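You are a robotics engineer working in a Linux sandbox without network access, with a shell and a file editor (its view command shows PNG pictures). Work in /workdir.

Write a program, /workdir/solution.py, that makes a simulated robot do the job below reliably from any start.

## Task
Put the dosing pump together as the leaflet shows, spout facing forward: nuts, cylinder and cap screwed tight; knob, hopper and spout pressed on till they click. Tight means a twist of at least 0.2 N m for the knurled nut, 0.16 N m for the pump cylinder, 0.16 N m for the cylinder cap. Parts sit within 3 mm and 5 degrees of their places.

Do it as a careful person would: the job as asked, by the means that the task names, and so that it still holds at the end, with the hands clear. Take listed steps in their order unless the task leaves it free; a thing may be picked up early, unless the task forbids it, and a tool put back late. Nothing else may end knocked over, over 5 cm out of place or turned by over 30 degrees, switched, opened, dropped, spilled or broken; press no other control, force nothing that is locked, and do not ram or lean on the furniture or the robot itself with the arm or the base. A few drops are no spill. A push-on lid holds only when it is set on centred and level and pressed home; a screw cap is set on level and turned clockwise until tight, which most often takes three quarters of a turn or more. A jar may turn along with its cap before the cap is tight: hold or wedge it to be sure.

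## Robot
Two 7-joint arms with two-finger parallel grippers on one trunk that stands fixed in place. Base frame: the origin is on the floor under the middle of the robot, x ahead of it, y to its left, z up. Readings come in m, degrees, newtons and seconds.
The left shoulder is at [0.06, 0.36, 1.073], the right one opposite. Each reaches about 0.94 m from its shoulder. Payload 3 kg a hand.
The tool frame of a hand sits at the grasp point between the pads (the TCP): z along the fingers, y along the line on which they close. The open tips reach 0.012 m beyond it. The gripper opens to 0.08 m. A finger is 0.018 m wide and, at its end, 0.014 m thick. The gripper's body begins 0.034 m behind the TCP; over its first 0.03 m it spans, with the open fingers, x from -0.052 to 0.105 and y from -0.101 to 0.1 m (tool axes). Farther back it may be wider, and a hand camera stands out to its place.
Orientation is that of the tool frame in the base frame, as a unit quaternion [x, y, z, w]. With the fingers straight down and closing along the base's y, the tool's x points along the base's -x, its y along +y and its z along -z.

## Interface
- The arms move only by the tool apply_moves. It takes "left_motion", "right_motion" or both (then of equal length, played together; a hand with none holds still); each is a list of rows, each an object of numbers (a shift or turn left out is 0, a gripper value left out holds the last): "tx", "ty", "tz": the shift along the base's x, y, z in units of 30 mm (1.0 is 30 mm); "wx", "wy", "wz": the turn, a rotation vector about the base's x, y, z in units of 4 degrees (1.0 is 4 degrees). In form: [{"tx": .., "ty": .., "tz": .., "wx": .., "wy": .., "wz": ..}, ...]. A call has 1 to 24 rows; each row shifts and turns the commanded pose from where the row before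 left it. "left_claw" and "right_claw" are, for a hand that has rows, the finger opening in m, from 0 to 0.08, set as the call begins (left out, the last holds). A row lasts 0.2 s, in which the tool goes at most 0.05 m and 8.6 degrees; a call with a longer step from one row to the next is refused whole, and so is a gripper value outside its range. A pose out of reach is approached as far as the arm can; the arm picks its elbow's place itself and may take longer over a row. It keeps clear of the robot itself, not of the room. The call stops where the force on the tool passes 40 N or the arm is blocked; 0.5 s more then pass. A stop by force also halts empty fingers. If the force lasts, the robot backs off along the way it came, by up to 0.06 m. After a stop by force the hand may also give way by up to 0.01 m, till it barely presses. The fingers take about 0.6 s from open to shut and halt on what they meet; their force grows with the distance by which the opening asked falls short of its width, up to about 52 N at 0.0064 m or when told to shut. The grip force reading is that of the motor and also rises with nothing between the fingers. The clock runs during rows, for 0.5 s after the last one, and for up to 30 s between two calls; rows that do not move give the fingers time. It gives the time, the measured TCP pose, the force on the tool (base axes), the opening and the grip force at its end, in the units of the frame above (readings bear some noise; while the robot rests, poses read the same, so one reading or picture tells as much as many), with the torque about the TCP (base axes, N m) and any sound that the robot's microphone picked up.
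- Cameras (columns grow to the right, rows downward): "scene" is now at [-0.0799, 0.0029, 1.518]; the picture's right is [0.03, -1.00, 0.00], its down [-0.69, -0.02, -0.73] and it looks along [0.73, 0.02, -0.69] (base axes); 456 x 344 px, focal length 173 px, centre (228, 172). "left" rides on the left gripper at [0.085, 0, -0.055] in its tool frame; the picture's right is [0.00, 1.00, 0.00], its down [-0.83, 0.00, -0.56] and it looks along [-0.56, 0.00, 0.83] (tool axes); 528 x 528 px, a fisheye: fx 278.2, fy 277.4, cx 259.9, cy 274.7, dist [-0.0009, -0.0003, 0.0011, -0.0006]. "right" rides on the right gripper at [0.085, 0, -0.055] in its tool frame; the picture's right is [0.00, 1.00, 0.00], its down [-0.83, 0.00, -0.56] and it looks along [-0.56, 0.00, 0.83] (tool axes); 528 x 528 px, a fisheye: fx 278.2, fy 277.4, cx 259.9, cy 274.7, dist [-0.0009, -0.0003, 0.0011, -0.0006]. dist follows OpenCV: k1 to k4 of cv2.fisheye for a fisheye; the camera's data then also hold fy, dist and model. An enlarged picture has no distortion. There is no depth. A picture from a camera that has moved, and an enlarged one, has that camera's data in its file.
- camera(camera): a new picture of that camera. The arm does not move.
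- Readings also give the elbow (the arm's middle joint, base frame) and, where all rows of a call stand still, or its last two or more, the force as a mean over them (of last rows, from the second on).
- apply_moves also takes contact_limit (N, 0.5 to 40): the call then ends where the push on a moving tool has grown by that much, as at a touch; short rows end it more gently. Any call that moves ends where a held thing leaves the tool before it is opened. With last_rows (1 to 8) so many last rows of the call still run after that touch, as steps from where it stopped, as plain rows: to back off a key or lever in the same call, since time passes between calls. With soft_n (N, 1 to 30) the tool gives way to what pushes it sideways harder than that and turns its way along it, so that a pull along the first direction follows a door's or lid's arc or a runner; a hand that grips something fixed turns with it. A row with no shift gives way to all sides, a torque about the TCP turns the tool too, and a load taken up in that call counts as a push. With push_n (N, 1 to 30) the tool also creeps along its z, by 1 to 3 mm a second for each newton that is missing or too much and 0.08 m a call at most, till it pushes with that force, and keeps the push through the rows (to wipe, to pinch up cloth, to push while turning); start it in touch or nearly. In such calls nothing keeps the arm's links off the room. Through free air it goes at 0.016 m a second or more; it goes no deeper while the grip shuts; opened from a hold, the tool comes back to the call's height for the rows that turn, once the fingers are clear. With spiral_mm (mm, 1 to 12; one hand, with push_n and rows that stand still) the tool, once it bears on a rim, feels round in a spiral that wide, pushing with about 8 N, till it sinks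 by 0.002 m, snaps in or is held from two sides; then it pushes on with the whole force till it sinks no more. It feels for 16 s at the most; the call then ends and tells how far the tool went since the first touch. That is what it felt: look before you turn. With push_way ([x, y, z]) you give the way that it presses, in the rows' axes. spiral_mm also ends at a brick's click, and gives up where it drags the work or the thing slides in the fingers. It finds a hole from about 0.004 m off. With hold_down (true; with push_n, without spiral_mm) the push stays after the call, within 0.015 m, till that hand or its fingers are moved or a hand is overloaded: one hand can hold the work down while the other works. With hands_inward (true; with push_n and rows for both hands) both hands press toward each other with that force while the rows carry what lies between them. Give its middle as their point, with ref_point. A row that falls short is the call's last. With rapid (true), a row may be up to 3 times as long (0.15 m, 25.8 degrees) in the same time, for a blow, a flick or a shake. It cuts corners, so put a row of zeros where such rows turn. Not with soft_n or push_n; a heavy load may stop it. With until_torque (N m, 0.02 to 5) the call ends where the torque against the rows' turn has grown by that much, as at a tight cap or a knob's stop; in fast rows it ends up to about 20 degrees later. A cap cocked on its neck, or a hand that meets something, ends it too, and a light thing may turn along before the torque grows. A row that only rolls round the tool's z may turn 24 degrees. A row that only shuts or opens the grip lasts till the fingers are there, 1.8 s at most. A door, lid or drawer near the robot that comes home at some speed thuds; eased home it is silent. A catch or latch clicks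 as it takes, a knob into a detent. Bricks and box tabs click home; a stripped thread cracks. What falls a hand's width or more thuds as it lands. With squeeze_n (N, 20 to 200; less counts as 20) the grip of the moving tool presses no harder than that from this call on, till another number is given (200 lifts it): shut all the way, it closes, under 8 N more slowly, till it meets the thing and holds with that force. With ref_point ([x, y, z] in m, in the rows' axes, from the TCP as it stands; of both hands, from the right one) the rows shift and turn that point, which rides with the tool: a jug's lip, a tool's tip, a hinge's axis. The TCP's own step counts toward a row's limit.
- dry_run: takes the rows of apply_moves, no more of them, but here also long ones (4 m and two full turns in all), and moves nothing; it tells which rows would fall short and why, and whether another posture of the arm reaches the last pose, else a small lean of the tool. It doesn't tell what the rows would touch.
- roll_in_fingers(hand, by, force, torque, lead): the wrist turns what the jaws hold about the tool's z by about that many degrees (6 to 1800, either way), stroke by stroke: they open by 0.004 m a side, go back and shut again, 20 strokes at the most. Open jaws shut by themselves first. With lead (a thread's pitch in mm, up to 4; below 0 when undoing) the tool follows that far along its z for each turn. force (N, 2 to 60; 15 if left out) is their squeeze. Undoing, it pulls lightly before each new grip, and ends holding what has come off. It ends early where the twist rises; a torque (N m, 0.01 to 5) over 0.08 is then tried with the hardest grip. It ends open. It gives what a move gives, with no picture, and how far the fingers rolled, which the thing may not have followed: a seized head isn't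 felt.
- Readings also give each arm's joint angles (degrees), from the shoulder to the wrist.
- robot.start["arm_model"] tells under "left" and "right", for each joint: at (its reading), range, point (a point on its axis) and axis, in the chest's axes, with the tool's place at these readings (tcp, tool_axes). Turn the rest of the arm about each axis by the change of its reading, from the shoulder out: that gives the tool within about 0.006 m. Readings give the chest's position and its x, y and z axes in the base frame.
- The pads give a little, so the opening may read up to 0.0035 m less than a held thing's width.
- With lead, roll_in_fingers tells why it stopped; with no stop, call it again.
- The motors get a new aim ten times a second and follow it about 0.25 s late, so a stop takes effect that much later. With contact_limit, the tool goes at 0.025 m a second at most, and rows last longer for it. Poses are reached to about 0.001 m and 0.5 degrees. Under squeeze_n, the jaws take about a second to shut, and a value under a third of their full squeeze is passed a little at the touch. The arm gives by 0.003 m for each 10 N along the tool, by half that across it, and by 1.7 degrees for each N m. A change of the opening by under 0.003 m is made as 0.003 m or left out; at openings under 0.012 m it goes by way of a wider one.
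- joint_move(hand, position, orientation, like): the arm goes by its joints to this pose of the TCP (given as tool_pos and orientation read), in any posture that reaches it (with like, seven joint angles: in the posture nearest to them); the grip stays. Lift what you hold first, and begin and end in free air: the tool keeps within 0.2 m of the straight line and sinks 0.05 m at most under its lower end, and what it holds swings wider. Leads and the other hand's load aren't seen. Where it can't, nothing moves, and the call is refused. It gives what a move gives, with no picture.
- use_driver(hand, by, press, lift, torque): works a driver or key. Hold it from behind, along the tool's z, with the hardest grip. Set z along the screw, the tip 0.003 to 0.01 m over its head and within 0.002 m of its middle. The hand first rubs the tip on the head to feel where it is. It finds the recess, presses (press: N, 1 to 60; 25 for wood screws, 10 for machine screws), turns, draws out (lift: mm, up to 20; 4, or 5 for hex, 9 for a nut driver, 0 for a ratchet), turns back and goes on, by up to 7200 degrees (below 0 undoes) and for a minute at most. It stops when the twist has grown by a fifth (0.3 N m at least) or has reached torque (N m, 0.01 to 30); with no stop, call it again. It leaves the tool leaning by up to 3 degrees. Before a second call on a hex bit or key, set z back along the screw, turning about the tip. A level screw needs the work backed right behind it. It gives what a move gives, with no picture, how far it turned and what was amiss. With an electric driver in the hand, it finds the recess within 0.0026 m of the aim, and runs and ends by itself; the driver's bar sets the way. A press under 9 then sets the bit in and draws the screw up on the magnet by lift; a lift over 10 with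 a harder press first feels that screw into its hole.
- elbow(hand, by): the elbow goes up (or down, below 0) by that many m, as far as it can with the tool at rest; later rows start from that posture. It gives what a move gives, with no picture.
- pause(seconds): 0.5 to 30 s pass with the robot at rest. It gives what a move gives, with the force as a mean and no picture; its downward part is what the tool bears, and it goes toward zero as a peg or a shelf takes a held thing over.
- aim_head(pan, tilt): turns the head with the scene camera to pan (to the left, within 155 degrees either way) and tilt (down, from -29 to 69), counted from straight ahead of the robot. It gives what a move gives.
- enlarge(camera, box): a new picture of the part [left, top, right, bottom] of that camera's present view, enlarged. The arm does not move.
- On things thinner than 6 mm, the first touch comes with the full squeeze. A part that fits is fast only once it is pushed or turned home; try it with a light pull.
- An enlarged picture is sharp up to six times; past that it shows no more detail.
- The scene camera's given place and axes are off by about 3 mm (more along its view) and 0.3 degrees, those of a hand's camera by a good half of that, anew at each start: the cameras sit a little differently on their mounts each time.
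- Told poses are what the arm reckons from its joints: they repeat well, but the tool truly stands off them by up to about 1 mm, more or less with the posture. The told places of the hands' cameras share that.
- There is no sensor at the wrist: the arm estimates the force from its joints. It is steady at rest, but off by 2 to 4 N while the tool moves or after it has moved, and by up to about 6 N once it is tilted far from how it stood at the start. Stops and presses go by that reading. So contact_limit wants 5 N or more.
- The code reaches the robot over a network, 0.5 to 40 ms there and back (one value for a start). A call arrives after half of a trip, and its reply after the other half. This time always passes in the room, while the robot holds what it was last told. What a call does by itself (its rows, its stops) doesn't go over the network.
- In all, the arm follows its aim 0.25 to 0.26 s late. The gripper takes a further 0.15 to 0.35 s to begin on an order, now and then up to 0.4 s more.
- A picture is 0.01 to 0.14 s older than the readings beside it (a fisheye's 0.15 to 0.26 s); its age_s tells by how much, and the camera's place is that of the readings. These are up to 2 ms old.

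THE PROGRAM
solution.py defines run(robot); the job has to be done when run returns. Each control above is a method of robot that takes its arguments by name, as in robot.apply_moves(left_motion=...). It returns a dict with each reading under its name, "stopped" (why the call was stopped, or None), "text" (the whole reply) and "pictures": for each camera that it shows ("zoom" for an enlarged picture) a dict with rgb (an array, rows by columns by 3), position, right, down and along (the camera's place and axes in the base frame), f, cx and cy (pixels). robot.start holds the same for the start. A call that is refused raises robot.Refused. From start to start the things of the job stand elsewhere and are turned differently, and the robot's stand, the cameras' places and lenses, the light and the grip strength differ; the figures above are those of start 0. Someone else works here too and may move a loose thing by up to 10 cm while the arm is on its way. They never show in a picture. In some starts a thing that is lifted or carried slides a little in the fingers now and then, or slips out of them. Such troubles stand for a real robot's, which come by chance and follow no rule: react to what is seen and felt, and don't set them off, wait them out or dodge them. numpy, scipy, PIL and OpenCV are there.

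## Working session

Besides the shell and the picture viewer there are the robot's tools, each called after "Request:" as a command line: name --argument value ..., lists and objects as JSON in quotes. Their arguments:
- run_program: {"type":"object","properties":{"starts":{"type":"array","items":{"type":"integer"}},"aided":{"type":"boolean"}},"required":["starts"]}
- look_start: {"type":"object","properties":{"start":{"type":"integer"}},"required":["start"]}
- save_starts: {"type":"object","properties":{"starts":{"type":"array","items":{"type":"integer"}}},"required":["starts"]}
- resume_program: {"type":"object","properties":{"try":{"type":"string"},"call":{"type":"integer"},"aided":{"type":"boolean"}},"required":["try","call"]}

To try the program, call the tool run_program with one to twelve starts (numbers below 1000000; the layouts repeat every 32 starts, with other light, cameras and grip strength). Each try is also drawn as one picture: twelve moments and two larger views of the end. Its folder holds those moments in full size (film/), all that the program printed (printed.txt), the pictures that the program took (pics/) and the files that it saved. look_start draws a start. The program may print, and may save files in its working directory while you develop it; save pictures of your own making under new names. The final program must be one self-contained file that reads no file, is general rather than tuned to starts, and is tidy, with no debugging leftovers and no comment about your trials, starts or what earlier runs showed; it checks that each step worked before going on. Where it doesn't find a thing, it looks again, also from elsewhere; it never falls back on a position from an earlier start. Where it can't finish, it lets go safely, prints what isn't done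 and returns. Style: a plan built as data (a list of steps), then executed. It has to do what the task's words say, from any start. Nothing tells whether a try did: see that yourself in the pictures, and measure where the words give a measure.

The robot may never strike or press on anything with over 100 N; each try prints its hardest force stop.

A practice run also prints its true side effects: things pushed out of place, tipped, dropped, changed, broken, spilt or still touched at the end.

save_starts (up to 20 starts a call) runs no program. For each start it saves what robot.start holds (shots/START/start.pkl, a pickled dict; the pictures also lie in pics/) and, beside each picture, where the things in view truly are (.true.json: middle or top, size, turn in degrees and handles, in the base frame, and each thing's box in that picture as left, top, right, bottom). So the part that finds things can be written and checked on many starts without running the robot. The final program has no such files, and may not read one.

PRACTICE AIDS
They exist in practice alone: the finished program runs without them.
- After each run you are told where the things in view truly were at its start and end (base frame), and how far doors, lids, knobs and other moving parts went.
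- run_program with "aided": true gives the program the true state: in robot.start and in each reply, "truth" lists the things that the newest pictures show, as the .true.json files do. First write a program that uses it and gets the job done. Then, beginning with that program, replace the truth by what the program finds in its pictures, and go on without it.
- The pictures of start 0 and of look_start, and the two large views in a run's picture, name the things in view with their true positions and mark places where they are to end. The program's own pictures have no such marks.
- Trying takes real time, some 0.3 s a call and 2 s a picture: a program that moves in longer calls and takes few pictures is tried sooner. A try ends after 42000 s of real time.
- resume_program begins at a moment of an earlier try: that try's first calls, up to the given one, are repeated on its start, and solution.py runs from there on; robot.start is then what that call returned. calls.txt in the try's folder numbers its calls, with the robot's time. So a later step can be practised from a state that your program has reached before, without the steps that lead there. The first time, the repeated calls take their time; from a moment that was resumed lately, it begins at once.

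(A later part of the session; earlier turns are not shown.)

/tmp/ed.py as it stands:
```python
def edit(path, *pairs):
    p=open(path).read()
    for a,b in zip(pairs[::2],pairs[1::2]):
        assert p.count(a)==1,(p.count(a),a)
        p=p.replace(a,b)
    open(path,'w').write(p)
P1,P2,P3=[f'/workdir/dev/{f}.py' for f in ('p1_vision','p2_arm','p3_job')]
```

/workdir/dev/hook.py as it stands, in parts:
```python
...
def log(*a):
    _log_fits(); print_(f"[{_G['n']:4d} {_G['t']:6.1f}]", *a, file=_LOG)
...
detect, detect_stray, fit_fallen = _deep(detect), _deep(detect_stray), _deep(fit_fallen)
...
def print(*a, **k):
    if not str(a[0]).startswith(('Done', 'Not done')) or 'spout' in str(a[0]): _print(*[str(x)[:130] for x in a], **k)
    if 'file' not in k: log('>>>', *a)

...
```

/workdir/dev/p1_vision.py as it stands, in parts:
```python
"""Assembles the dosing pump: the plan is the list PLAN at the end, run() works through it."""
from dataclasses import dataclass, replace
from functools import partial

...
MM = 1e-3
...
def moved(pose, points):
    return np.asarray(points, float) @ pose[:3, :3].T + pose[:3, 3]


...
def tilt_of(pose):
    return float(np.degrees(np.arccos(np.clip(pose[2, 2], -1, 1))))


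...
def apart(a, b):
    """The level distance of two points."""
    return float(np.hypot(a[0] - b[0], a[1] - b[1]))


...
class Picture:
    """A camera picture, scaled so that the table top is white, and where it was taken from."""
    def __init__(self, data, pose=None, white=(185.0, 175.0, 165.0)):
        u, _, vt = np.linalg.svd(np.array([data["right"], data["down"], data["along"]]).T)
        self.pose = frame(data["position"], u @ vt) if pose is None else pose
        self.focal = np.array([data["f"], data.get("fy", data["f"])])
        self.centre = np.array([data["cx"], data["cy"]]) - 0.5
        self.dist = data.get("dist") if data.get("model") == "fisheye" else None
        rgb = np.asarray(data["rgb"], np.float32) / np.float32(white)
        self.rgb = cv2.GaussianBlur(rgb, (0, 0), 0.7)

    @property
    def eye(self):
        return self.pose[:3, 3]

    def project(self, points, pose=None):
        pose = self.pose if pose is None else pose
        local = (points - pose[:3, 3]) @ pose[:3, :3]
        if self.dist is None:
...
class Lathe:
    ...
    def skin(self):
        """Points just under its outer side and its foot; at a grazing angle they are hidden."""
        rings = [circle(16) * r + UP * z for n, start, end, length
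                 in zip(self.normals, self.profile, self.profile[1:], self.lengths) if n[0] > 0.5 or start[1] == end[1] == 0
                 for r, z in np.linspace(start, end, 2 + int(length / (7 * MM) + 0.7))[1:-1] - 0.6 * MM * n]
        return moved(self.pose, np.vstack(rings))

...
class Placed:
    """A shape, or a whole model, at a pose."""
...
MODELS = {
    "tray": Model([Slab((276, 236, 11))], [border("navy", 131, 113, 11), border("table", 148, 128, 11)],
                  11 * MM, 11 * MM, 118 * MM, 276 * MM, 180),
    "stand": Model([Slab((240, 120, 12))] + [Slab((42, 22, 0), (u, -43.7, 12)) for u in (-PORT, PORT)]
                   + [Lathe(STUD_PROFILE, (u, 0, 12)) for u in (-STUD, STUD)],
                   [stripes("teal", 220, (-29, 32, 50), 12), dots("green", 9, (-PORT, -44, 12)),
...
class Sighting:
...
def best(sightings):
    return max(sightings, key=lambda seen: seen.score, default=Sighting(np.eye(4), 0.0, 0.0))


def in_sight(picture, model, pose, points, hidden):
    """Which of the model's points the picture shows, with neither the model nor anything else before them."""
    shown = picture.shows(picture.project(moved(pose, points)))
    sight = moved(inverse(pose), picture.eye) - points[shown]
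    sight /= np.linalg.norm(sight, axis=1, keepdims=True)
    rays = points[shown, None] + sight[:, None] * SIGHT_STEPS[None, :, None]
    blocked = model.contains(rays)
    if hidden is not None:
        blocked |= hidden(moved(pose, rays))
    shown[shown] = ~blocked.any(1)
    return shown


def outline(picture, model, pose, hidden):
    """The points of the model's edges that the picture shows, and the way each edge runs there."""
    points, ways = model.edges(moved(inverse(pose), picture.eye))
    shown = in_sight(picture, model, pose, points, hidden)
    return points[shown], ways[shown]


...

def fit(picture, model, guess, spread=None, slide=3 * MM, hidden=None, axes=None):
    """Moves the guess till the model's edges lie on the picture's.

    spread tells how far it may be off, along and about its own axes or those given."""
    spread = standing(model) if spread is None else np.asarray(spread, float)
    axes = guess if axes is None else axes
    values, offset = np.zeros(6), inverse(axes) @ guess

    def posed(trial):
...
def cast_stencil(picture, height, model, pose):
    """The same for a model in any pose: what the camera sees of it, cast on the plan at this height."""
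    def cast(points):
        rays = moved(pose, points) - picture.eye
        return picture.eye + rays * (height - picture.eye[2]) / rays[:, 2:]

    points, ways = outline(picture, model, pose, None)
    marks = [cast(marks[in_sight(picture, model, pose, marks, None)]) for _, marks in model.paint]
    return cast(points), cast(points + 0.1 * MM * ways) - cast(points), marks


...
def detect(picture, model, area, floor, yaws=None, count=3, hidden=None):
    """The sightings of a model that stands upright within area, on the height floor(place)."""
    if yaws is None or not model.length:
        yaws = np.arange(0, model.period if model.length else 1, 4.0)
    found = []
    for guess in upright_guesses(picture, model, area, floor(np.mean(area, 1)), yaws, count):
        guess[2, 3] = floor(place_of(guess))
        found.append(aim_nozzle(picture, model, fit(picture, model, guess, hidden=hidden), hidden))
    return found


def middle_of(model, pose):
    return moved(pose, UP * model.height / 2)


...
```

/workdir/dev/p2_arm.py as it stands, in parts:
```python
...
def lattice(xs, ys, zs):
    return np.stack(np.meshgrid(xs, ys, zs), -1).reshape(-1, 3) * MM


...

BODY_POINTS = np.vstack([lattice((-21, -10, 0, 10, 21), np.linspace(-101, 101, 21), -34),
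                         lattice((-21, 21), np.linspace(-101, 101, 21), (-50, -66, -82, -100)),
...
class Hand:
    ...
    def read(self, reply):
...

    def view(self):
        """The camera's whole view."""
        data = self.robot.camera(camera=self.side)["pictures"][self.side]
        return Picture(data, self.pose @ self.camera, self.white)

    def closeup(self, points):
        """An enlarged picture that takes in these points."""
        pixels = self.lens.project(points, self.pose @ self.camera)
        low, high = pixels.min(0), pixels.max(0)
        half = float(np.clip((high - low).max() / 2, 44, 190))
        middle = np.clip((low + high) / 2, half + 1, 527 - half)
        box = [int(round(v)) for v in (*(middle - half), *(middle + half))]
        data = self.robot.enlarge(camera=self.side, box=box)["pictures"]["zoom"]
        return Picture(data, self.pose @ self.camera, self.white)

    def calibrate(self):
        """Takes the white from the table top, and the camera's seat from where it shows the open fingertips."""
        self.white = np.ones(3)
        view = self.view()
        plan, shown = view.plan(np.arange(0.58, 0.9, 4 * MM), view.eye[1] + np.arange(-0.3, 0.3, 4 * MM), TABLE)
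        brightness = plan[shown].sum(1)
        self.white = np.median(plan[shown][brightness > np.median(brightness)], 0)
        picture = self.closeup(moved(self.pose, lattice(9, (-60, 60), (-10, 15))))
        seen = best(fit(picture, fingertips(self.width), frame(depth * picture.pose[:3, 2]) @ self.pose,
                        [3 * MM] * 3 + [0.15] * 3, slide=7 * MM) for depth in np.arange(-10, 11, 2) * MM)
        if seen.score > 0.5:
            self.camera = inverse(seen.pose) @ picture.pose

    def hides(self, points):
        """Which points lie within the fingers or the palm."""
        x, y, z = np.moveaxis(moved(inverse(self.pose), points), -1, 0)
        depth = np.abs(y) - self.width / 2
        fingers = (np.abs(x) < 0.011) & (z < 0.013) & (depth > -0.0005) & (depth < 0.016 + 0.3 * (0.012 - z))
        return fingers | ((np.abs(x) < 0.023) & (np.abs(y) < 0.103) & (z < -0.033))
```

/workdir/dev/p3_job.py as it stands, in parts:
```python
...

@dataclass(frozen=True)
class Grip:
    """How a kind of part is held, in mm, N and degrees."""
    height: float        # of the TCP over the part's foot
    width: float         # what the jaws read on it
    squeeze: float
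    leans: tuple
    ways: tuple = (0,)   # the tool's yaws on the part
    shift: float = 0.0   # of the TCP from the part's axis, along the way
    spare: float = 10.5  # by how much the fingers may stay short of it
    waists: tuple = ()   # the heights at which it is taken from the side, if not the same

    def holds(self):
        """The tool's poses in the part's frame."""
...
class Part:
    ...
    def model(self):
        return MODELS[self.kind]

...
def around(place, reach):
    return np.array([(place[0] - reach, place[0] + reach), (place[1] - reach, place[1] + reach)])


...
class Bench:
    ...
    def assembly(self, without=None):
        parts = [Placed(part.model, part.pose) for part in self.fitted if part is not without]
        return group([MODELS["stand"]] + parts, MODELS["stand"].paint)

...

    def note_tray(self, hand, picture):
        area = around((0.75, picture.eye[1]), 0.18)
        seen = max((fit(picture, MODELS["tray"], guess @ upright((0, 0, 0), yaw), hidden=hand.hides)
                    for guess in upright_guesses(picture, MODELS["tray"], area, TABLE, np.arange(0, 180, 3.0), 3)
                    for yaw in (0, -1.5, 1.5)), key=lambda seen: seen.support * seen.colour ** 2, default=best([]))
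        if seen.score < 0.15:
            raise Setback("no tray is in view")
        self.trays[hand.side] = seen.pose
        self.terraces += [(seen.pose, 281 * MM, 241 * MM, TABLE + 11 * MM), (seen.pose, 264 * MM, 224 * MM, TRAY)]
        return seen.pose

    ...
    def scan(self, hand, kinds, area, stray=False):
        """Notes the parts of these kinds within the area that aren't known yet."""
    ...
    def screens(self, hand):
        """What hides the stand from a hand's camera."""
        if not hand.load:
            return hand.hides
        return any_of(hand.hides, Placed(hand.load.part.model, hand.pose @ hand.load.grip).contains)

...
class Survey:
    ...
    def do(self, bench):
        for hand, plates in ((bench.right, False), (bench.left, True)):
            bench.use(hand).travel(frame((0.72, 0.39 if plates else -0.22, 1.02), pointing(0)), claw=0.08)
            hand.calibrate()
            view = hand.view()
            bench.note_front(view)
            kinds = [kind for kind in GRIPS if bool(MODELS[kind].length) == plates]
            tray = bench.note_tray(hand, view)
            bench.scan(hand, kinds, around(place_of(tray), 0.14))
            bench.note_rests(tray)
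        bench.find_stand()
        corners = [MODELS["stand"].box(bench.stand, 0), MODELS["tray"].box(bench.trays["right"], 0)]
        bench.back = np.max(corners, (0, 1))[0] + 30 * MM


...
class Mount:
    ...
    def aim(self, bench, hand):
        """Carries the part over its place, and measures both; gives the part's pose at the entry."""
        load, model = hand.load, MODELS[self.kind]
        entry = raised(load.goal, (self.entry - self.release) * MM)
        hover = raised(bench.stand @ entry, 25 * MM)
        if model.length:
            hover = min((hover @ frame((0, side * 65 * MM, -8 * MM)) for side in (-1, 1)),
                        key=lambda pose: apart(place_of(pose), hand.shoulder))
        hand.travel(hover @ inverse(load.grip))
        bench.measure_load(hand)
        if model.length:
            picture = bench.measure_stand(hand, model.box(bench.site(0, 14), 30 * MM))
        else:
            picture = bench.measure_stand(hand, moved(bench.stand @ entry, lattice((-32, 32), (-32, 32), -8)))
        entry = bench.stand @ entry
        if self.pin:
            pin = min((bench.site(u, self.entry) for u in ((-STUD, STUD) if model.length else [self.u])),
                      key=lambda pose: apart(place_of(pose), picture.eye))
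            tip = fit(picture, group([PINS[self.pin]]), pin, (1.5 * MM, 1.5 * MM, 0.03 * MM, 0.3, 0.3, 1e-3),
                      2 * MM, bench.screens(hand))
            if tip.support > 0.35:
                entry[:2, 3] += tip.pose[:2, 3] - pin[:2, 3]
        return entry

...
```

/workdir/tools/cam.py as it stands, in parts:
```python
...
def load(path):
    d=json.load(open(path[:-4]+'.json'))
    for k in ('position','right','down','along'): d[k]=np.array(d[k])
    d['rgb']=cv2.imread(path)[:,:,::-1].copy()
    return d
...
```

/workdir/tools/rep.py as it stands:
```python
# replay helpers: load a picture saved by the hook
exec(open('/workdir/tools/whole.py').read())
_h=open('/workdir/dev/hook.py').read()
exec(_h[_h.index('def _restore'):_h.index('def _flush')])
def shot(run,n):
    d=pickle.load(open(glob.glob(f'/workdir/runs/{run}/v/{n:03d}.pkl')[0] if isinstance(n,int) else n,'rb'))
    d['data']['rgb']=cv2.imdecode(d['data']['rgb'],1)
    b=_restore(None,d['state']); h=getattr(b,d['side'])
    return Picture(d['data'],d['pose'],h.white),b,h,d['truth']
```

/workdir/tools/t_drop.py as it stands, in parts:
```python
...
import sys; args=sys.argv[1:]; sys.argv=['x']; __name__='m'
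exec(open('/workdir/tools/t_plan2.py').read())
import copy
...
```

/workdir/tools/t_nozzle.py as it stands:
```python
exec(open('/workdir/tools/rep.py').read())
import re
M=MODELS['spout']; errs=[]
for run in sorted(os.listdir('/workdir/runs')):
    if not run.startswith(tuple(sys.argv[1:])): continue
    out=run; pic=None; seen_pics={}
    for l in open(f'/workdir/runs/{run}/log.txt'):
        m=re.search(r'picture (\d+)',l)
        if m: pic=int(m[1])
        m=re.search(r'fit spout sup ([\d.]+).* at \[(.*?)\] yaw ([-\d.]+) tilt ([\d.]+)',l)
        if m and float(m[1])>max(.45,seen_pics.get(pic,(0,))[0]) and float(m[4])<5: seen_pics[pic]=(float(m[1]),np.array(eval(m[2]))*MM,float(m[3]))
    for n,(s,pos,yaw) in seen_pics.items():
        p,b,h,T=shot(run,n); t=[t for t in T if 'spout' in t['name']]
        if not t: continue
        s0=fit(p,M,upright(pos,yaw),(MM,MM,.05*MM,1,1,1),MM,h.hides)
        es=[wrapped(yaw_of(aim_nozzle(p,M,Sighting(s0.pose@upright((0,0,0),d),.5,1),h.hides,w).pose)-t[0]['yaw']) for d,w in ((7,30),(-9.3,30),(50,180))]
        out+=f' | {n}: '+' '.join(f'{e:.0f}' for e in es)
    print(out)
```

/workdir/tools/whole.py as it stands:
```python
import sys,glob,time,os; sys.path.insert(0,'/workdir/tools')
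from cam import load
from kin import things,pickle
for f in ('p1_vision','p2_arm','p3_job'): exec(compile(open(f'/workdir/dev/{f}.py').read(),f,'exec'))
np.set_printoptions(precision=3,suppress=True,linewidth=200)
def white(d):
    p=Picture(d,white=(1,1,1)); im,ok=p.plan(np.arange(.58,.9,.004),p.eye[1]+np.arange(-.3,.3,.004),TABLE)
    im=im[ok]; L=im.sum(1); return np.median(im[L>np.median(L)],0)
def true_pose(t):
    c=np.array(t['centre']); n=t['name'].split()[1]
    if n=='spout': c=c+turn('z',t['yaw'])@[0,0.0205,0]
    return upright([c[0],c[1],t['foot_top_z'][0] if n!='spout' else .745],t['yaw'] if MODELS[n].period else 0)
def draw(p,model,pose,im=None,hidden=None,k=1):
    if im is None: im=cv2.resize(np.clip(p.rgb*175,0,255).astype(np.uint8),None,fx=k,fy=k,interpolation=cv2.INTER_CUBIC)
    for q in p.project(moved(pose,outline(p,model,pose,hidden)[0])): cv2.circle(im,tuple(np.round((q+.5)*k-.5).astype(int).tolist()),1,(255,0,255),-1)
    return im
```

View /tmp/m.png

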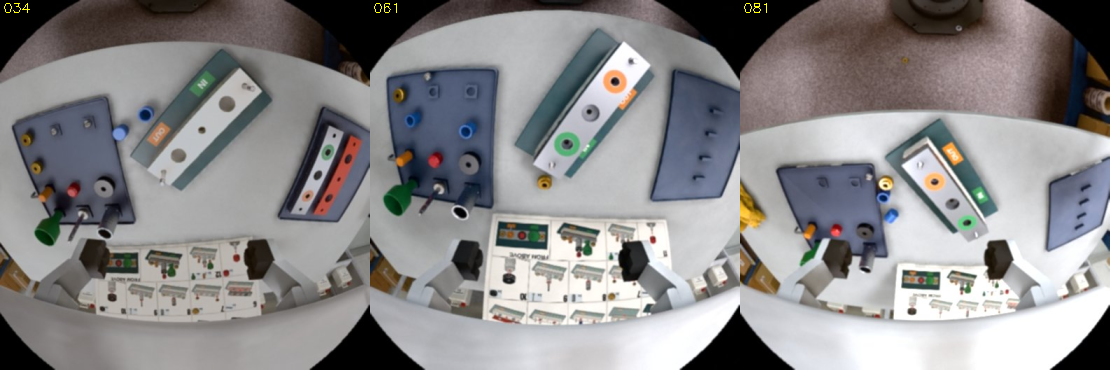

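```bash
cd /workdir; cat > tools/drops.py <<'EOF'
# the forced drops with truth: run, kind, first picture, centre, tilt, yaw
exec(open('/workdir/tools/rep.py').read())
import re
DROPS=[]
for f in sorted(glob.glob('/workdir/runs/*/log.txt')):
    if int(f.split('/')[-2][:3]) not in (38,39): continue
    for k,n,c,t,y in re.findall(r'DATA (\w+) (\d+) (\[.*?\]) (\d+) (\S+) from',open(f).read()):
        DROPS.append((f.split('/')[-2],k,int(n),np.array(eval(c)),int(t),float(y)))
def sheet(ims,cols,out='/tmp/m.png'):
    while len(ims)%cols: ims.append(ims[0]*0)
    cv2.imwrite(out,np.vstack([np.hstack(ims[i:i+cols]) for i in range(0,len(ims),cols)]))
def label(im,s,size=190):
    im=np.ascontiguousarray(cv2.resize(im,(size,size),interpolation=cv2.INTER_AREA)[:,:,::-1])
    for i,l in enumerate(s.split('\n')): cv2.putText(im,l,(2,11+12*i),0,0.4,(0,255,255),1)
    return im
def raw(p): return np.clip(p.rgb*175,0,255).astype(np.uint8)
EOF
cat > /tmp/a.py <<'EOF'
exec(open('/workdir/tools/drops.py').read())
ims=[]
for i,(run,k,n,c,t,y) in sorted(enumerate(DROPS),key=lambda d:d[1][1]):
    if t<5 and k!='ball' and c[2]<0.7451+MODELS[k].height/2+.001: continue
    p,b,h,tr=shot(run,n+6); ims.append(label(raw(p),f'{i} {k} {t}',160))
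print(len(DROPS),len(ims)); sheet(ims,8)
EOF
python3 /tmp/a.py
```

```text
57 44
```

View /tmp/m.png

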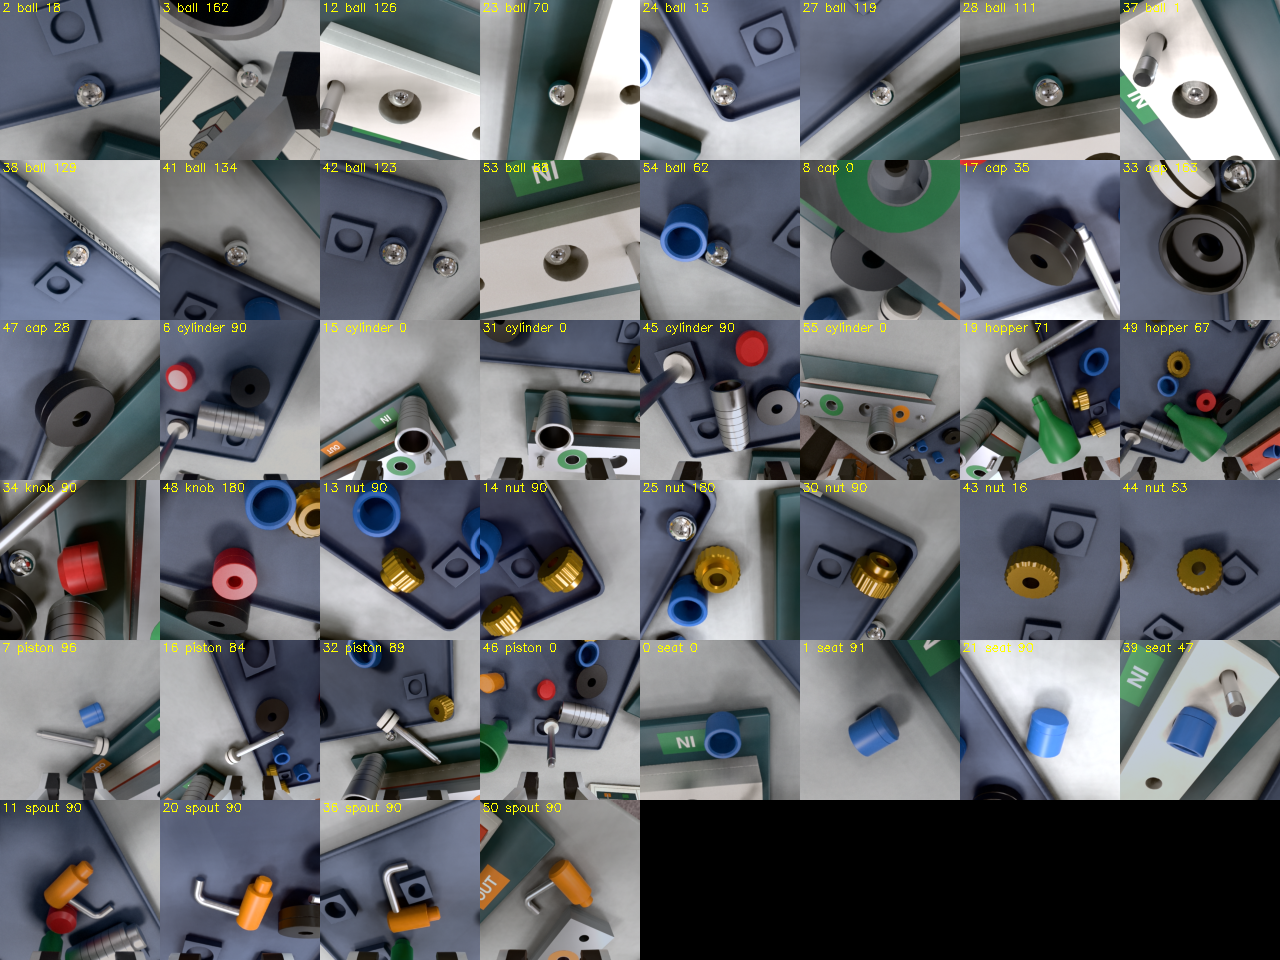

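```bash
cd /workdir
cat > tools/t_stray.py <<'EOF'
# t_stray.py MODE(near|far|scan) [kinds or indices]
import os; os.environ['OMP_NUM_THREADS']=os.environ['OPENBLAS_NUM_THREADS']='1'
exec(open('/workdir/tools/drops.py').read())
cv2.setNumThreads(1)
if os.environ.get('X'): exec(open(os.environ['X']).read())
from multiprocessing import Pool
mode=sys.argv[1]; sel=sys.argv[2].split(',') if len(sys.argv)>2 else None
def centre(k,pose): return moved(pose,(0,-.0205 if k=='spout' else 0,MODELS[k].height/2))
def one(i):
    run,k,n,c,t,y=DROPS[i]; m=MODELS[k]; t0=time.process_time()
    def good(pose): return np.linalg.norm(centre(k,pose)-c)<(.005 if mode=='near' else .008) and (k=='ball' or abs(tilt_of(pose)-t)<14)
    if mode=='scan':
        p,b,h,tr=shot(run,n); pics=[shot(run,n+j)[0] for j in (1,2,3,4)]; it=iter(pics); h.closeup=lambda pts: next(it,None) or shot(run,n+5)[0]
        before=list(b.loose); b.scan(h,[k],around(b.last_seen[k],.17),stray=True)
        new=[q for q in b.loose if q not in before]; p=shot(run,n+5)[0]
        if not new: return i,False,f'{i} {k} {t} NONE',label(raw(p),f'{i} {k} {t}\nnone'),time.process_time()-t0
        w=Sighting(new[0].pose,0,0); fs=[w]
    else:
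        p,b,h,tr=shot(run,n+(6 if mode=='near' else 5))
        mid=c+[.006,-.005,0]
        fs=sorted(detect_stray(p,m,around(mid,.02 if k!='spout' else .035),b.floor,h.hides),key=lambda s:-s.score); w=best(fs)
    g=max([s.score for s in fs if good(s.pose)],default=0); f=max([s.score for s in fs if not good(s.pose)],default=0)
    ok=good(w.pose)
    return i,ok,f"{i} {k} {t}: true {g:.2f} false {f:.2f} best @{tilt_of(w.pose):.0f} err {np.round((centre(k,w.pose)-c)*1e3)} col {w.colour:.2f}",label(draw(p,m,w.pose,hidden=h.hides),f'{i} {k} {t}\n{w.score:.2f} @{tilt_of(w.pose):.0f}'),time.process_time()-t0,g,f
ids=[i for i,d in sorted(enumerate(DROPS),key=lambda d:d[1][1]) if not sel or d[1] in sel or str(i) in sel]
with Pool(2) as P: R=P.map(one,ids,1)
bad=[r for r in R if not r[1] or (mode!='scan' and r[5]<.45) or os.environ.get('ALL')]
for r in bad: print(r[2])
print(f'{sum(r[1] for r in R)}/{len(R)} right; cpu {np.mean([r[4] for r in R]):.1f}s each')
if mode!='scan': print('ok:',' '.join(f"{r[0]}{DROPS[r[0]][1][:3]}:{r[5]*100:.0f}/{r[6]*100:.0f}" for r in R if r not in bad))
if bad: sheet([r[3] for r in bad],6)
EOF
sed -i 's/for r in R if r not in bad/for r in R if r[0] not in [x[0] for x in bad]/' tools/t_stray.py; time python3 tools/t_stray.py near
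```

```text
12 ball 126: true 0.00 false 0.42 best @0 err [-10.  -6.  18.] col 0.72
23 ball 70: true 0.22 false 0.18 best @0 err [ 1.  1. -2.] col 0.23
37 ball 1: true 0.00 false 0.24 best @0 err [ 14. -19.  18.] col 0.57
41 ball 134: true 0.38 false 0.39 best @0 err [-6.  5.  0.] col 0.72
53 ball 88: true 0.00 false 0.33 best @0 err [-12.  -5.  18.] col 0.67
17 cap 35: true 0.00 false 0.53 best @93 err [-14.  -1.   4.] col 0.99
33 cap 163: true 0.51 false 0.59 best @29 err [-2.  0.  3.] col 1.00
6 cylinder 90: true 0.00 false 0.43 best @89 err [5. 0. 2.] col 0.81
39 seat 47: true 0.00 false 0.52 best @152 err [13.  3. 17.] col 0.82
50 spout 90: true 0.77 false 0.81 best @90 err [ -7.   2. -14.] col 0.84
48/57 right; cpu 3.2s each
ok: 2bal:72/31 3bal:49/46 24bal:80/36 27bal:69/39 28bal:49/41 38bal:88/30 42bal:85/45 54bal:75/36 8cap:56/51 47cap:87/48 15cyl:82/32 31cyl:83/27 45cyl:73/53 55cyl:87/18 10hop:79/19 19hop:60/23 35hop:85/27 49hop:58/18 56hop:85/18 9kno:90/55 18kno:85/9 34kno:83/47 48kno:85/62 4nut:102/16 5nut:92/17 13nut:83/50 14nut:74/46 25nut:68/51 29nut:82/13 30nut:63/55 43nut:92/51 44nut:91/47 7pis:66/44 16pis:52/45 32pis:69/42 46pis:82/47 0sea:94/78 1sea:81/40 21sea:52/46 22sea:93/11 26sea:101/15 40sea:99/17 51sea:95/36 52sea:98/17 11spo:67/43 20spo:67/46 36spo:68/30
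real	1m36.276s
user	2m55.457s
sys	0m9.997s
```

View /tmp/m.png

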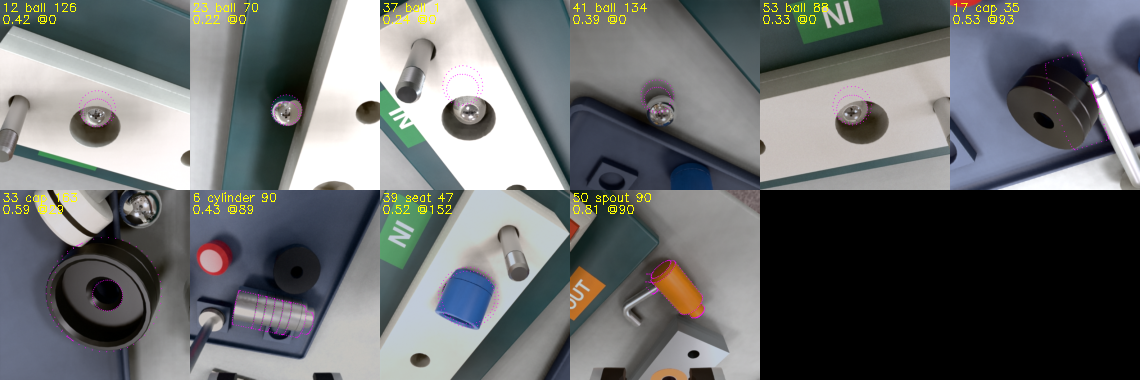

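```bash
cd /workdir; python3 tools/t_stray.py far; cp /tmp/m.png /tmp/far.png; timeout 450 python3 tools/t_stray.py scan
```

```text
12 ball 126: true 0.00 false 0.29 best @0 err [ 24. -27.  18.] col 0.70
23 ball 70: true 0.37 false 0.27 best @0 err [ 0.  0. -2.] col 0.57
37 ball 1: true 0.00 false 0.31 best @0 err [-4. -3. 18.] col 0.45
53 ball 88: true 0.00 false 0.44 best @0 err [-9. -1. 18.] col 0.72
8 cap 0: true 0.40 false 0.34 best @2 err [ 1.  1. -1.] col 0.66
33 cap 163: true 0.36 false 0.70 best @90 err [10. 19. 17.] col 0.84
44 nut 53: true 0.00 false 0.46 best @88 err [-1. -3.  3.] col 0.74
39 seat 47: true 0.00 false 0.68 best @46 err [-5.  1. 12.] col 1.00
51/57 right; cpu 3.1s each
ok: 2bal:75/11 3bal:58/44 24bal:80/39 27bal:64/39 28bal:78/33 38bal:72/34 41bal:62/25 42bal:72/11 54bal:60/10 17cap:85/36 47cap:93/40 6cyl:58/21 15cyl:69/22 31cyl:83/9 45cyl:72/30 55cyl:90/7 10hop:73/19 19hop:67/17 35hop:80/25 49hop:62/26 56hop:86/16 9kno:76/54 18kno:92/8 34kno:59/33 48kno:78/60 4nut:96/22 5nut:85/17 13nut:59/44 14nut:56/45 25nut:58/58 29nut:78/13 30nut:59/58 43nut:89/60 7pis:50/33 16pis:56/49 32pis:74/45 46pis:81/73 0sea:89/65 1sea:87/49 21sea:63/46 22sea:95/16 26sea:83/29 40sea:99/27 51sea:98/25 52sea:100/30 11spo:64/42 20spo:65/40 36spo:65/44 50spo:80/38
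3 ball 162 NONE
12 ball 126 NONE
23 ball 70 NONE
37 ball 1 NONE
53 ball 88 NONE
8 cap 0: true 0.00 false 0.00 best @88 err [82. 15. -1.] col 0.00
33 cap 163: true 0.00 false 0.00 best @88 err [-199.  103.   24.] col 0.00
6 cylinder 90 NONE
45 cylinder 90 NONE
9 knob 0 NONE
48 knob 180: true 0.00 false 0.00 best @130 err [ 8. -2.  3.] col 0.00
13 nut 90: true 0.00 false 0.00 best @0 err [-1. -4. -4.] col 0.00
14 nut 90 NONE
30 nut 90: true 0.00 false 0.00 best @36 err [-1.  1.  4.] col 0.00
44 nut 53: true 0.00 false 0.00 best @177 err [43. 39. -2.] col 0.00
7 piston 96 NONE
21 seat 90 NONE
26 seat 0: true 0.00 false 0.00 best @177 err [-0. -1.  0.] col 0.00
39 seat 47: true 0.00 false 0.00 best @46 err [-5.  1. 12.] col 0.00
38/57 right; cpu 9.7s each
```

```bash
cd /workdir; cat > /tmp/rank.py <<'EOF'
import os; os.environ['OMP_NUM_THREADS']=os.environ['OPENBLAS_NUM_THREADS']='1'
exec(open('/workdir/tools/drops.py').read())
cv2.setNumThreads(1)
from multiprocessing import Pool
def one(i):
    run,k,n,c,t,y=DROPS[i]; m=MODELS[k]
    p,b,h,tr=shot(run,n); pics=[shot(run,n+j)[0] for j in (1,2,3,4)]
    area=around(b.last_seen[k],.17); area[0]=np.clip(area[0],b.front,b.back+.05)
    halves = [[(low, (low + high) / 2), ((low + high) / 2, high)] for low, high in area]
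    tiles = [np.array([xs, ys]) for xs in halves[0] for ys in halves[1]]
    S=sorted([s for q,tile in zip(pics,tiles) for s in detect_stray(q,m,tile,b.floor,h.hides)],key=lambda s:-s.score)
    seen=[middle_of(q.model,q.pose) for q in b.loose if q.kind==k]; out=[]
    for s in S:
        mid=middle_of(m,s.pose)
        if all(apart(mid,x)>.025 for x in seen):
            seen.append(mid); out.append(('*' if apart(mid,c)<.03+m.height/4 else '')+f'{s.score*100:.0f}')
    return f'{i} {k} {t}: '+' '.join(out[:8]),out and out[0][0]=='*'
with Pool(2) as P: R=P.map(one,[3,23,8,33,6,45,9,14,44,7,21,41,16,32,11,20,36,50,28,27],1)
for r in R: print(r[0])
EOF
python3 /tmp/rank.py
```

```text
3 ball 162: 28 25 24 23 21 20 19 15
23 ball 70: *31 27 24 20 19 19 17 16
8 cap 0: 70 61 57 *33 26 25 19 17
33 cap 163: 75 73 65 *53 *47 38 35 28
6 cylinder 90: 35 33 *30 27 *20 20 19 19
45 cylinder 90: 37 32 32 29 27 *26 25 25
9 knob 0: *44
14 nut 90: *45 30 23 20 15 14 12 -3
44 nut 53: 54 51 28 17 16 15 15 13
7 piston 96: *41 34 34 33 32 30 *28 27
21 seat 90: *29 6
41 ball 134: *62 30 29 29 26 23 22 19
16 piston 84: 46 *45 37 37 36 35 *32 32
32 piston 89: *47 41 31 30 27 24 23 *22
11 spout 90: *54 *35 31 22 21 2 -0
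20 spout 90: *60 23 0 -0
36 spout 90: *61 *31 2
50 spout 90: *78 35 *32 22 16 8 0 0
28 ball 111: *53 33 29 14 13
27 ball 119: *56 38 24 24 22 17
```

```bash
cd /workdir; cat > /tmp/a.py <<'EOF'
exec(open('/workdir/tools/drops.py').read())
ims=[]
for i in (8,33,6,45,44,16):
    run,k,n,c,t,y=DROPS[i]; m=MODELS[k]
    p,b,h,tr=shot(run,n); pics=[shot(run,n+j)[0] for j in (1,2,3,4)]
    area=around(b.last_seen[k],.17); area[0]=np.clip(area[0],b.front,b.back+.05)
    halves = [[(low, (low + high) / 2), ((low + high) / 2, high)] for low, high in area]
    tiles = [np.array([xs, ys]) for xs in halves[0] for ys in halves[1]]
    S=sorted([(s,q) for q,tile in zip(pics,tiles) for s in detect_stray(q,m,tile,b.floor,h.hides)],key=lambda s:-s[0].score)
    seen=[]
    for s,q in S:
        mid=middle_of(m,s.pose)
        if all(apart(mid,x)>.025 for x in seen) and len(seen)<4:
            seen.append(mid); u=q.project(mid).astype(int); r=int(q.focal[0]/np.linalg.norm(mid-q.eye)*(.02+m.height/2))
            im=np.pad(draw(q,m,s.pose,hidden=h.hides,k=3),((3*r,3*r),(3*r,3*r),(0,0)))[3*u[1]:3*u[1]+6*r,3*u[0]:3*u[0]+6*r]
            ims.append(label(im,f'{i} {k} {s.score:.2f}\n@{tilt_of(s.pose):.0f} d{apart(mid,c)*1e3:.0f}',160))
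sheet(ims,8)
EOF
python3 /tmp/a.py
```

```text
(no output)
```

View /tmp/m.png

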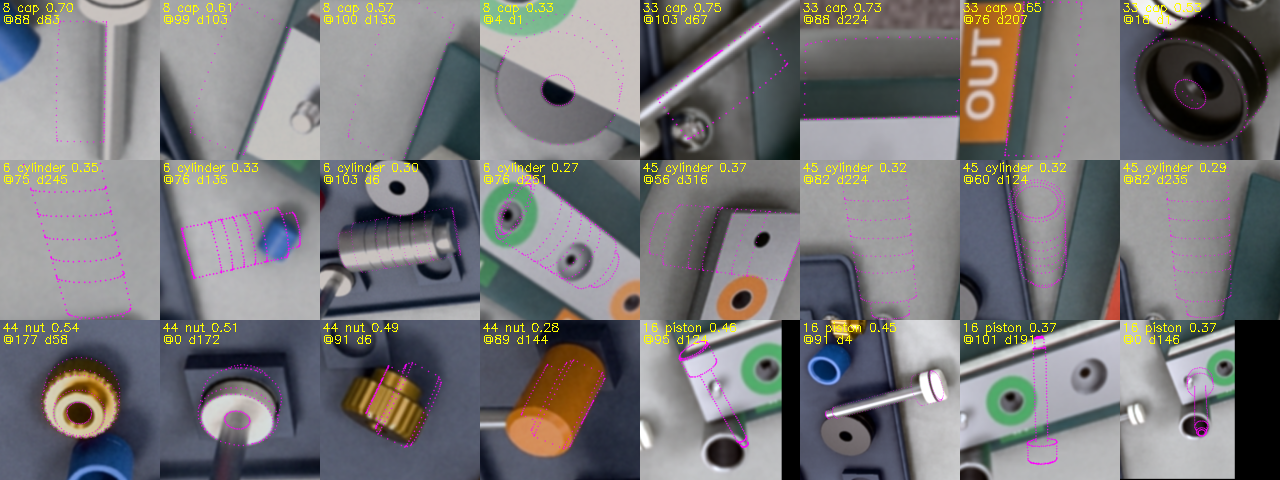

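```bash
cd /workdir; cp dev/p3_job.py bak/p3_038.py; cp dev/p2_arm.py bak/p2_038.py; cp dev/p1_vision.py bak/p1_038.py; cp dev/hook.py bak/hook_038.py; grep -n "hidden\|hides\|screens\|any_of" dev/p[23]_*.py tools/t_plan2.py tools/t_drop.py | cut -c1-170; sed -n 1,60p tools/t_plan2.py | cut -c1-200
```

```text
dev/p2_arm.py:282:    def hides(self, points):
dev/p2_old.py:88:    def hides(self, points):
dev/p3_job.py:140:def any_of(*tests):
dev/p3_job.py:229:        seen = max((fit(picture, MODELS["tray"], guess @ upright((0, 0, 0), yaw), hidden=hand.hides)
dev/p3_job.py:269:                         (detect_stray if stray else detect)(picture, MODELS[kind], tile, floor, hidden=hand.hides)]
dev/p3_job.py:291:    def fit_stand(self, picture, guess, hidden, without=None):
dev/p3_job.py:294:        return max((fit(picture, model, guess @ upright((0, 0, 0), yaw), spread, 6 * MM, hidden) for yaw in (0, -1.6, 1.6)),
dev/p3_job.py:302:            seen = best(self.fit_stand(picture, pose, hand.hides) for pose in poses)
dev/p3_job.py:315:            found = detect_stray(picture, model, around(middle, 20 * MM), self.floor, hand.hides)
dev/p3_job.py:317:                found.append(fit_fallen(picture, model, before, self.floor, hand.hides))
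dev/p3_job.py:320:            found = detect(picture, model, around(middle, 20 * MM), lambda _: before[2, 3], yaws, 2, hand.hides)
dev/p3_job.py:321:            found.append(fit(picture, model, before, hidden=hand.hides))
dev/p3_job.py:353:        seen = max((fit(picture, model, guess @ twist(change), spread, 2 * MM, hand.hides) for change in changes), key=merit)
dev/p3_job.py:356:        hand.load.grip = inverse(hand.pose) @ aim_nozzle(picture, model, seen, hand.hides, 25).pose
dev/p3_job.py:358:    def screens(self, hand):
dev/p3_job.py:359:        """What hides the stand from a hand's camera."""
dev/p3_job.py:361:            return hand.hides
dev/p3_job.py:362:        return any_of(hand.hides, Placed(hand.load.part.model, hand.pose @ hand.load.grip).contains)
dev/p3_job.py:366:        picture, hidden = hand.closeup(points), self.screens(hand)
dev/p3_job.py:368:            hidden = any_of(hidden, Placed(without.model, self.stand @ without.pose).contains)
dev/p3_job.py:369:        seen = self.fit_stand(picture, self.stand, hidden, without)
dev/p3_job.py:383:            return expected if colour_agreement(picture, crown, expected, hand.hides) > 0.15 else None
dev/p3_job.py:384:        hidden = any_of(hand.hides, Placed(self.assembly(part), self.stand).contains)
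dev/p3_job.py:388:        seen = max((fit(picture, model, expected @ twist(change), spread, 3 * MM, hidden) for change in changes),
dev/p3_job.py:390:        seen = aim_nozzle(picture, model, seen, hidden, 35)
dev/p3_job.py:872:                      2 * MM, bench.screens(hand))
# mock robot: checks the planning (no physics, no vision). usage: t_plan2.py [starts]; env DROP=n random fallen poses per start
exec(open('/workdir/tools/whole.py').read())
exec(open('/workdir/tools/ik.py').read().split("if __name__")[0]) if os.environ.get('IK') else None
class Mock:
    class Refused(Exception): pass
    def __init__(s,i):
        s.start=pickle.load(open(f'/workdir/shots/{i}/start.pkl','rb')); s.r={k:v for k,v in s.start.items() if k!='pictures'}; s.t=0; s.T=things(i); s.calls=0
        s.P={h:frame(s.r[h+'_tool_pos'],Rotation.from_quat(s.r[h+'_orientation']).as_matrix()) for h in ('left','right')}
        s.stand=true_pose([t for t in s.T if 'stand' in t['name']][0]); s.stud=None; s.worst={}; s.drags=[]; s.step=''; s.next_width=None
    def w(s,k,v):
        if v<s.worst.get(k,(9e9,))[0]: s.worst[k]=(v,s.step)
    def apply_moves(s,**k):
        side='left' if 'left_motion' in k else 'right'; h=getattr(s.b,side); rows=k[side+'_motion']; assert 1<=len(rows)<=24; s.calls+=1
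        if side+'_claw' in k:
            c=k[side+'_claw']
            if c==0 and s.next_width is not None: c,s.next_width=s.next_width,None
            s.stud=abs(c-7.5*MM)<1e-9
            s.r[side+'_width']=c; s.t+=.6
        for r in rows:
            v=np.array([r.get(x,0) for x in ROW_KEYS],float); sh=v[:3]*.03; ro=v[3:]*4
            assert np.linalg.norm(sh)<=.05 and (np.linalg.norm(ro)<=8.6 or (abs(ro[2])<=24.001 and not sh.any()))
            s.t+=max(.2,np.linalg.norm(sh)/.025 if 'contact_limit' in k else 0)
            P=s.P[side]
            if s.stud and np.hypot(*sh[:2])>1e-4:
                c=flat(s.stand[:2,3]); a=flat(s.stand[:2,0]); g=flat(P[:2,3]); sd=np.sign(((g-c)/a).real); w=flat(sh)/abs(flat(sh))
                e=w*np.exp(2j*np.arctan(np.tan(np.angle(a*sd/w)/2)*np.exp(-abs(flat(sh))/.2))); c=c+.093*a*sd+flat(sh)-.093*e
                s.stand=upright((c.real,c.imag,TABLE),np.degrees(np.angle(e*sd)))
            s.P[side]=P=frame(P[:3,3]+sh,Rotation.from_rotvec(np.radians(ro)).as_matrix()@P[:3,:3])
            s.w('reach',h.reach_to_spare(P)*1e3); s.w('roll',164-abs(h.roll(P)))
            posts=s.b.posts(); posts=posts[np.hypot(*(posts[:,:2]-P[:2,3]).T)>.012]
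            if len(posts) and not s.stud: s.w('gap',gaps(moved(P,BODY_POINTS),posts)*1e3)
            s.w('ground',s.b.headroom(moved(P,BODY_POINTS))*1e3)
        s.t+=.5
        s.r[side+'_tool_pos']=P[:3,3]; s.r[side+'_orientation']=Rotation.from_matrix(P[:3,:3]).as_quat(); s.r[side+'_joint angles']=[0]*6+[h.roll(P)*h.sign-45]
        r=dict(s.r,stopped=None,text='')
        if 'contact_limit' not in k and len(rows)==1 and -.2<rows[0].get('tz',0)<-.1 and not h.load: r['heard']='snap'
        return r
    def roll_in_fingers(s,**k): s.t+=13; return dict(s.r,stopped='torque asked for')
_close=Hand.close_on
def close_on(self,width,squeeze): self.robot.next_width=width; _close(self,width,squeeze)
Hand.close_on=close_on; Hand.calibrate=lambda s:None; Hand.view=lambda s:None
class Eye: eye=np.zeros(3)
def setup(i):
    m=Mock(i); b=m.b=Bench(m)
    b.note_front=lambda p:setattr(b,'front',FRONT[i])
    def note_tray(hand,p):
        if hand.side=='left': q=true_pose([t for t in m.T if 'gasket' in t['name']][0])
        else: q=upright(true_pose([t for t in m.T if 'knob' in t['name']][0])[:3,3],[t for t in m.T if 'spout' in t['name']][0]['yaw'])@frame((-.033,0,0))
        q[2,3]=TABLE; b.trays[hand.side]=q
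        b.terraces += [(q, 281 * MM, 241 * MM, TABLE + 11 * MM), (q, 264 * MM, 224 * MM, TRAY)]
        return q
    b.note_tray=note_tray
    b.scan=lambda h,kinds,a,stray=False:b.loose.extend(Part(t['name'].split()[1],true_pose(t)) for t in m.T if t['name'].split()[1] in kinds)
    def find_stand():
        next(b.lookouts((.75,.06) if b.stand is None else place_of(b.stand))); b.stand=m.stand.copy(); m.drags.append((*m.stand[:2,3].round(3).tolist(),round(yaw_of(m.stand))))
    b.find_stand=find_stand; b.measure_loose=b.measure_load=lambda *a,**k:None; b.measure_stand=lambda *a,**k:Eye
    b.inspect=lambda h,p:b.stand@p.pose
    return m,b
fit=lambda *a,**k:Sighting(a[2],0,0)
LOG=[]
```

```bash
cd /workdir; cat > /tmp/e2.py <<'EOF'
exec(open('/workdir/tools/ed.py').read())
import re
edit(P1,
'from dataclasses import dataclass, replace\n','from copy import copy\nfrom dataclasses import dataclass, replace\n',
'''        self.rgb = cv2.GaussianBlur(rgb, (0, 0), 0.7)
''','''        self.rgb = cv2.GaussianBlur(rgb, (0, 0), 0.7)
        self.screens = []

    def behind(self, screens):
        """The same picture, with these shapes known to stand in the view."""
        picture = copy(self)
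        picture.screens = screens
        return picture
''',
'''    if hidden is not None:
        blocked |= hidden(moved(pose, rays))
''','''    for screen in picture.screens:
        blocked |= screen.contains(moved(pose, rays))
''',
'''def fit(picture, model, guess, spread=None, slide=3 * MM, hidden=None, axes=None):''',
'''def fit(picture, model, guess, spread=None, slide=3 * MM, axes=None):''',
'''    points, ways = outline(picture, model, pose, None)
    marks = [cast(marks[in_sight(picture, model, pose, marks, None)]) for _, marks in model.paint]
''','''    picture = picture.behind([])
    points, ways = outline(picture, model, pose)
    marks = [cast(marks[in_sight(picture, model, pose, marks)]) for _, marks in model.paint]
''')
s=open(P1).read()
s=s.replace(', hidden=None','').replace(', hidden=hidden','').replace(', hidden','')
assert 'hidden' not in s.replace('are hidden','')
open(P1,'w').write(s)
s=open(P2).read()
s=s[:s.index('\n    def hides(self')]
open(P2,'w').write(s)
edit(P2,
'''BODY_POINTS = np.vstack(''','''@dataclass
class Gripper:
    """The fingers and the palm, as a shape that hides things from the hand's camera."""
    width: float

    def contains(self, points):
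        x, y, z = np.moveaxis(points, -1, 0)
        depth = np.abs(y) - self.width / 2
        fingers = (np.abs(x) < 0.011) & (z < 0.013) & (depth > -0.0005) & (depth < 0.016 + 0.3 * (0.012 - z))
        return fingers | ((np.abs(x) < 0.023) & (np.abs(y) < 0.103) & (z < -0.033))


BODY_POINTS = np.vstack(''',
'''    def view(self):
        """The camera's whole view."""
        data = self.robot.camera(camera=self.side)["pictures"][self.side]
        return Picture(data, self.pose @ self.camera, self.white)
''','''    def picture(self, data):
        return Picture(data, self.pose @ self.camera, self.white).behind([Placed(Gripper(self.width), self.pose)])

    def view(self):
        """The camera's whole view."""
        return self.picture(self.robot.camera(camera=self.side)["pictures"][self.side])
''',
'''        data = self.robot.enlarge(camera=self.side, box=box)["pictures"]["zoom"]
        return Picture(data, self.pose @ self.camera, self.white)
''','''        return self.picture(self.robot.enlarge(camera=self.side, box=box)["pictures"]["zoom"])
''',
'lattice(9, (-60, 60), (-10, 15))))\n','lattice(9, (-60, 60), (-10, 15)))).behind([])\n')
edit(P3,
'''def any_of(*tests):
    return lambda points: np.any([test(points) for test in tests], 0)


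''','',
'''    def note_tray(self, hand, picture):''','''    def note_tray(self, side, picture):''',
'self.trays[hand.side] = seen.pose','self.trays[side] = seen.pose',
'bench.note_tray(hand, view)','bench.note_tray(hand.side, view)',
'def fit_stand(self, picture, guess, hidden, without=None):','def fit_stand(self, picture, guess, without=None):',
'spread, 6 * MM, hidden)','spread, 6 * MM)',
'''    def screens(self, hand):
        """What hides the stand from a hand's camera."""
        if not hand.load:
            return hand.hides
        return any_of(hand.hides, Placed(hand.load.part.model, hand.pose @ hand.load.grip).contains)

''','',
'''        picture, hidden = hand.closeup(points), self.screens(hand)
        if without:
            hidden = any_of(hidden, Placed(without.model, self.stand @ without.pose).contains)
        seen = self.fit_stand(picture, self.stand, hidden, without)
''','''        picture = hand.closeup(points)
        if hand.load:
            picture.screens.append(Placed(hand.load.part.model, hand.pose @ hand.load.grip))
        if without:
            picture.screens.append(Placed(without.model, self.stand @ without.pose))
        seen = self.fit_stand(picture, self.stand, without)
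''',
'''        hidden = any_of(hand.hides, Placed(self.assembly(part), self.stand).contains)
''','''        picture.screens.append(Placed(self.assembly(part), self.stand))
''',
'spread, 3 * MM, hidden)','spread, 3 * MM)','seen, hidden, 35)','seen, 35)',
'''(1.5 * MM, 1.5 * MM, 0.03 * MM, 0.3, 0.3, 1e-3),
                      2 * MM, bench.screens(hand))''','(1.5 * MM, 1.5 * MM, 0.03 * MM, 0.3, 0.3, 1e-3), 2 * MM)')
s=open(P3).read().replace(', hidden=hand.hides','').replace(', hand.hides',''); open(P3,'w').write(s)
edit('/workdir/tools/rep.py',"return Picture(d['data'],d['pose'],h.white),b","return Picture(d['data'],d['pose'],h.white).behind([Placed(Gripper(h.width),h.pose)]),b")
edit('/workdir/tools/whole.py','im=None,hidden=None,k=1','im=None,k=1','outline(p,model,pose,hidden)','outline(p,model,pose)')
edit('/workdir/tools/t_plan2.py',"def note_tray(hand,p):\n        if hand.side=='left'","def note_tray(side,p):\n        if side=='left'",'b.trays[hand.side]=q','b.trays[side]=q')
for f in ('tools/t_stray.py','tools/t_nozzle.py','tools/t_tray.py'):
    s=open('/workdir/'+f).read().replace(',hidden=h.hides','').replace(',h.hides',''); open('/workdir/'+f,'w').write(s)
EOF
python3 /tmp/e2.py; grep -n "hides\|hidden" dev/p1_vision.py dev/p2_arm.py dev/p3_job.py; python3 tools/t_stray.py near 6,7,8,9,50; python3 tools/t_plan2.py 0
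```

```text
dev/p1_vision.py:195:        """Points just under its outer side and its foot; at a grazing angle they are hidden."""
dev/p2_arm.py:61:    """The fingers and the palm, as a shape that hides things from the hand's camera."""
6 cylinder 90: true 0.00 false 0.43 best @89 err [5. 0. 2.] col 0.81
50 spout 90: true 0.77 false 0.81 best @90 err [ -7.   2. -14.] col 0.84
3/5 right; cpu 5.7s each
ok: 8cap:56/51 9kno:90/55 7pis:66/44
0 t596 cpu9 n1 (0.644, -0.018, 60) reach8(hopp) roll32(cap) ground37(gask) gap1(spou) spou:r10=11
```

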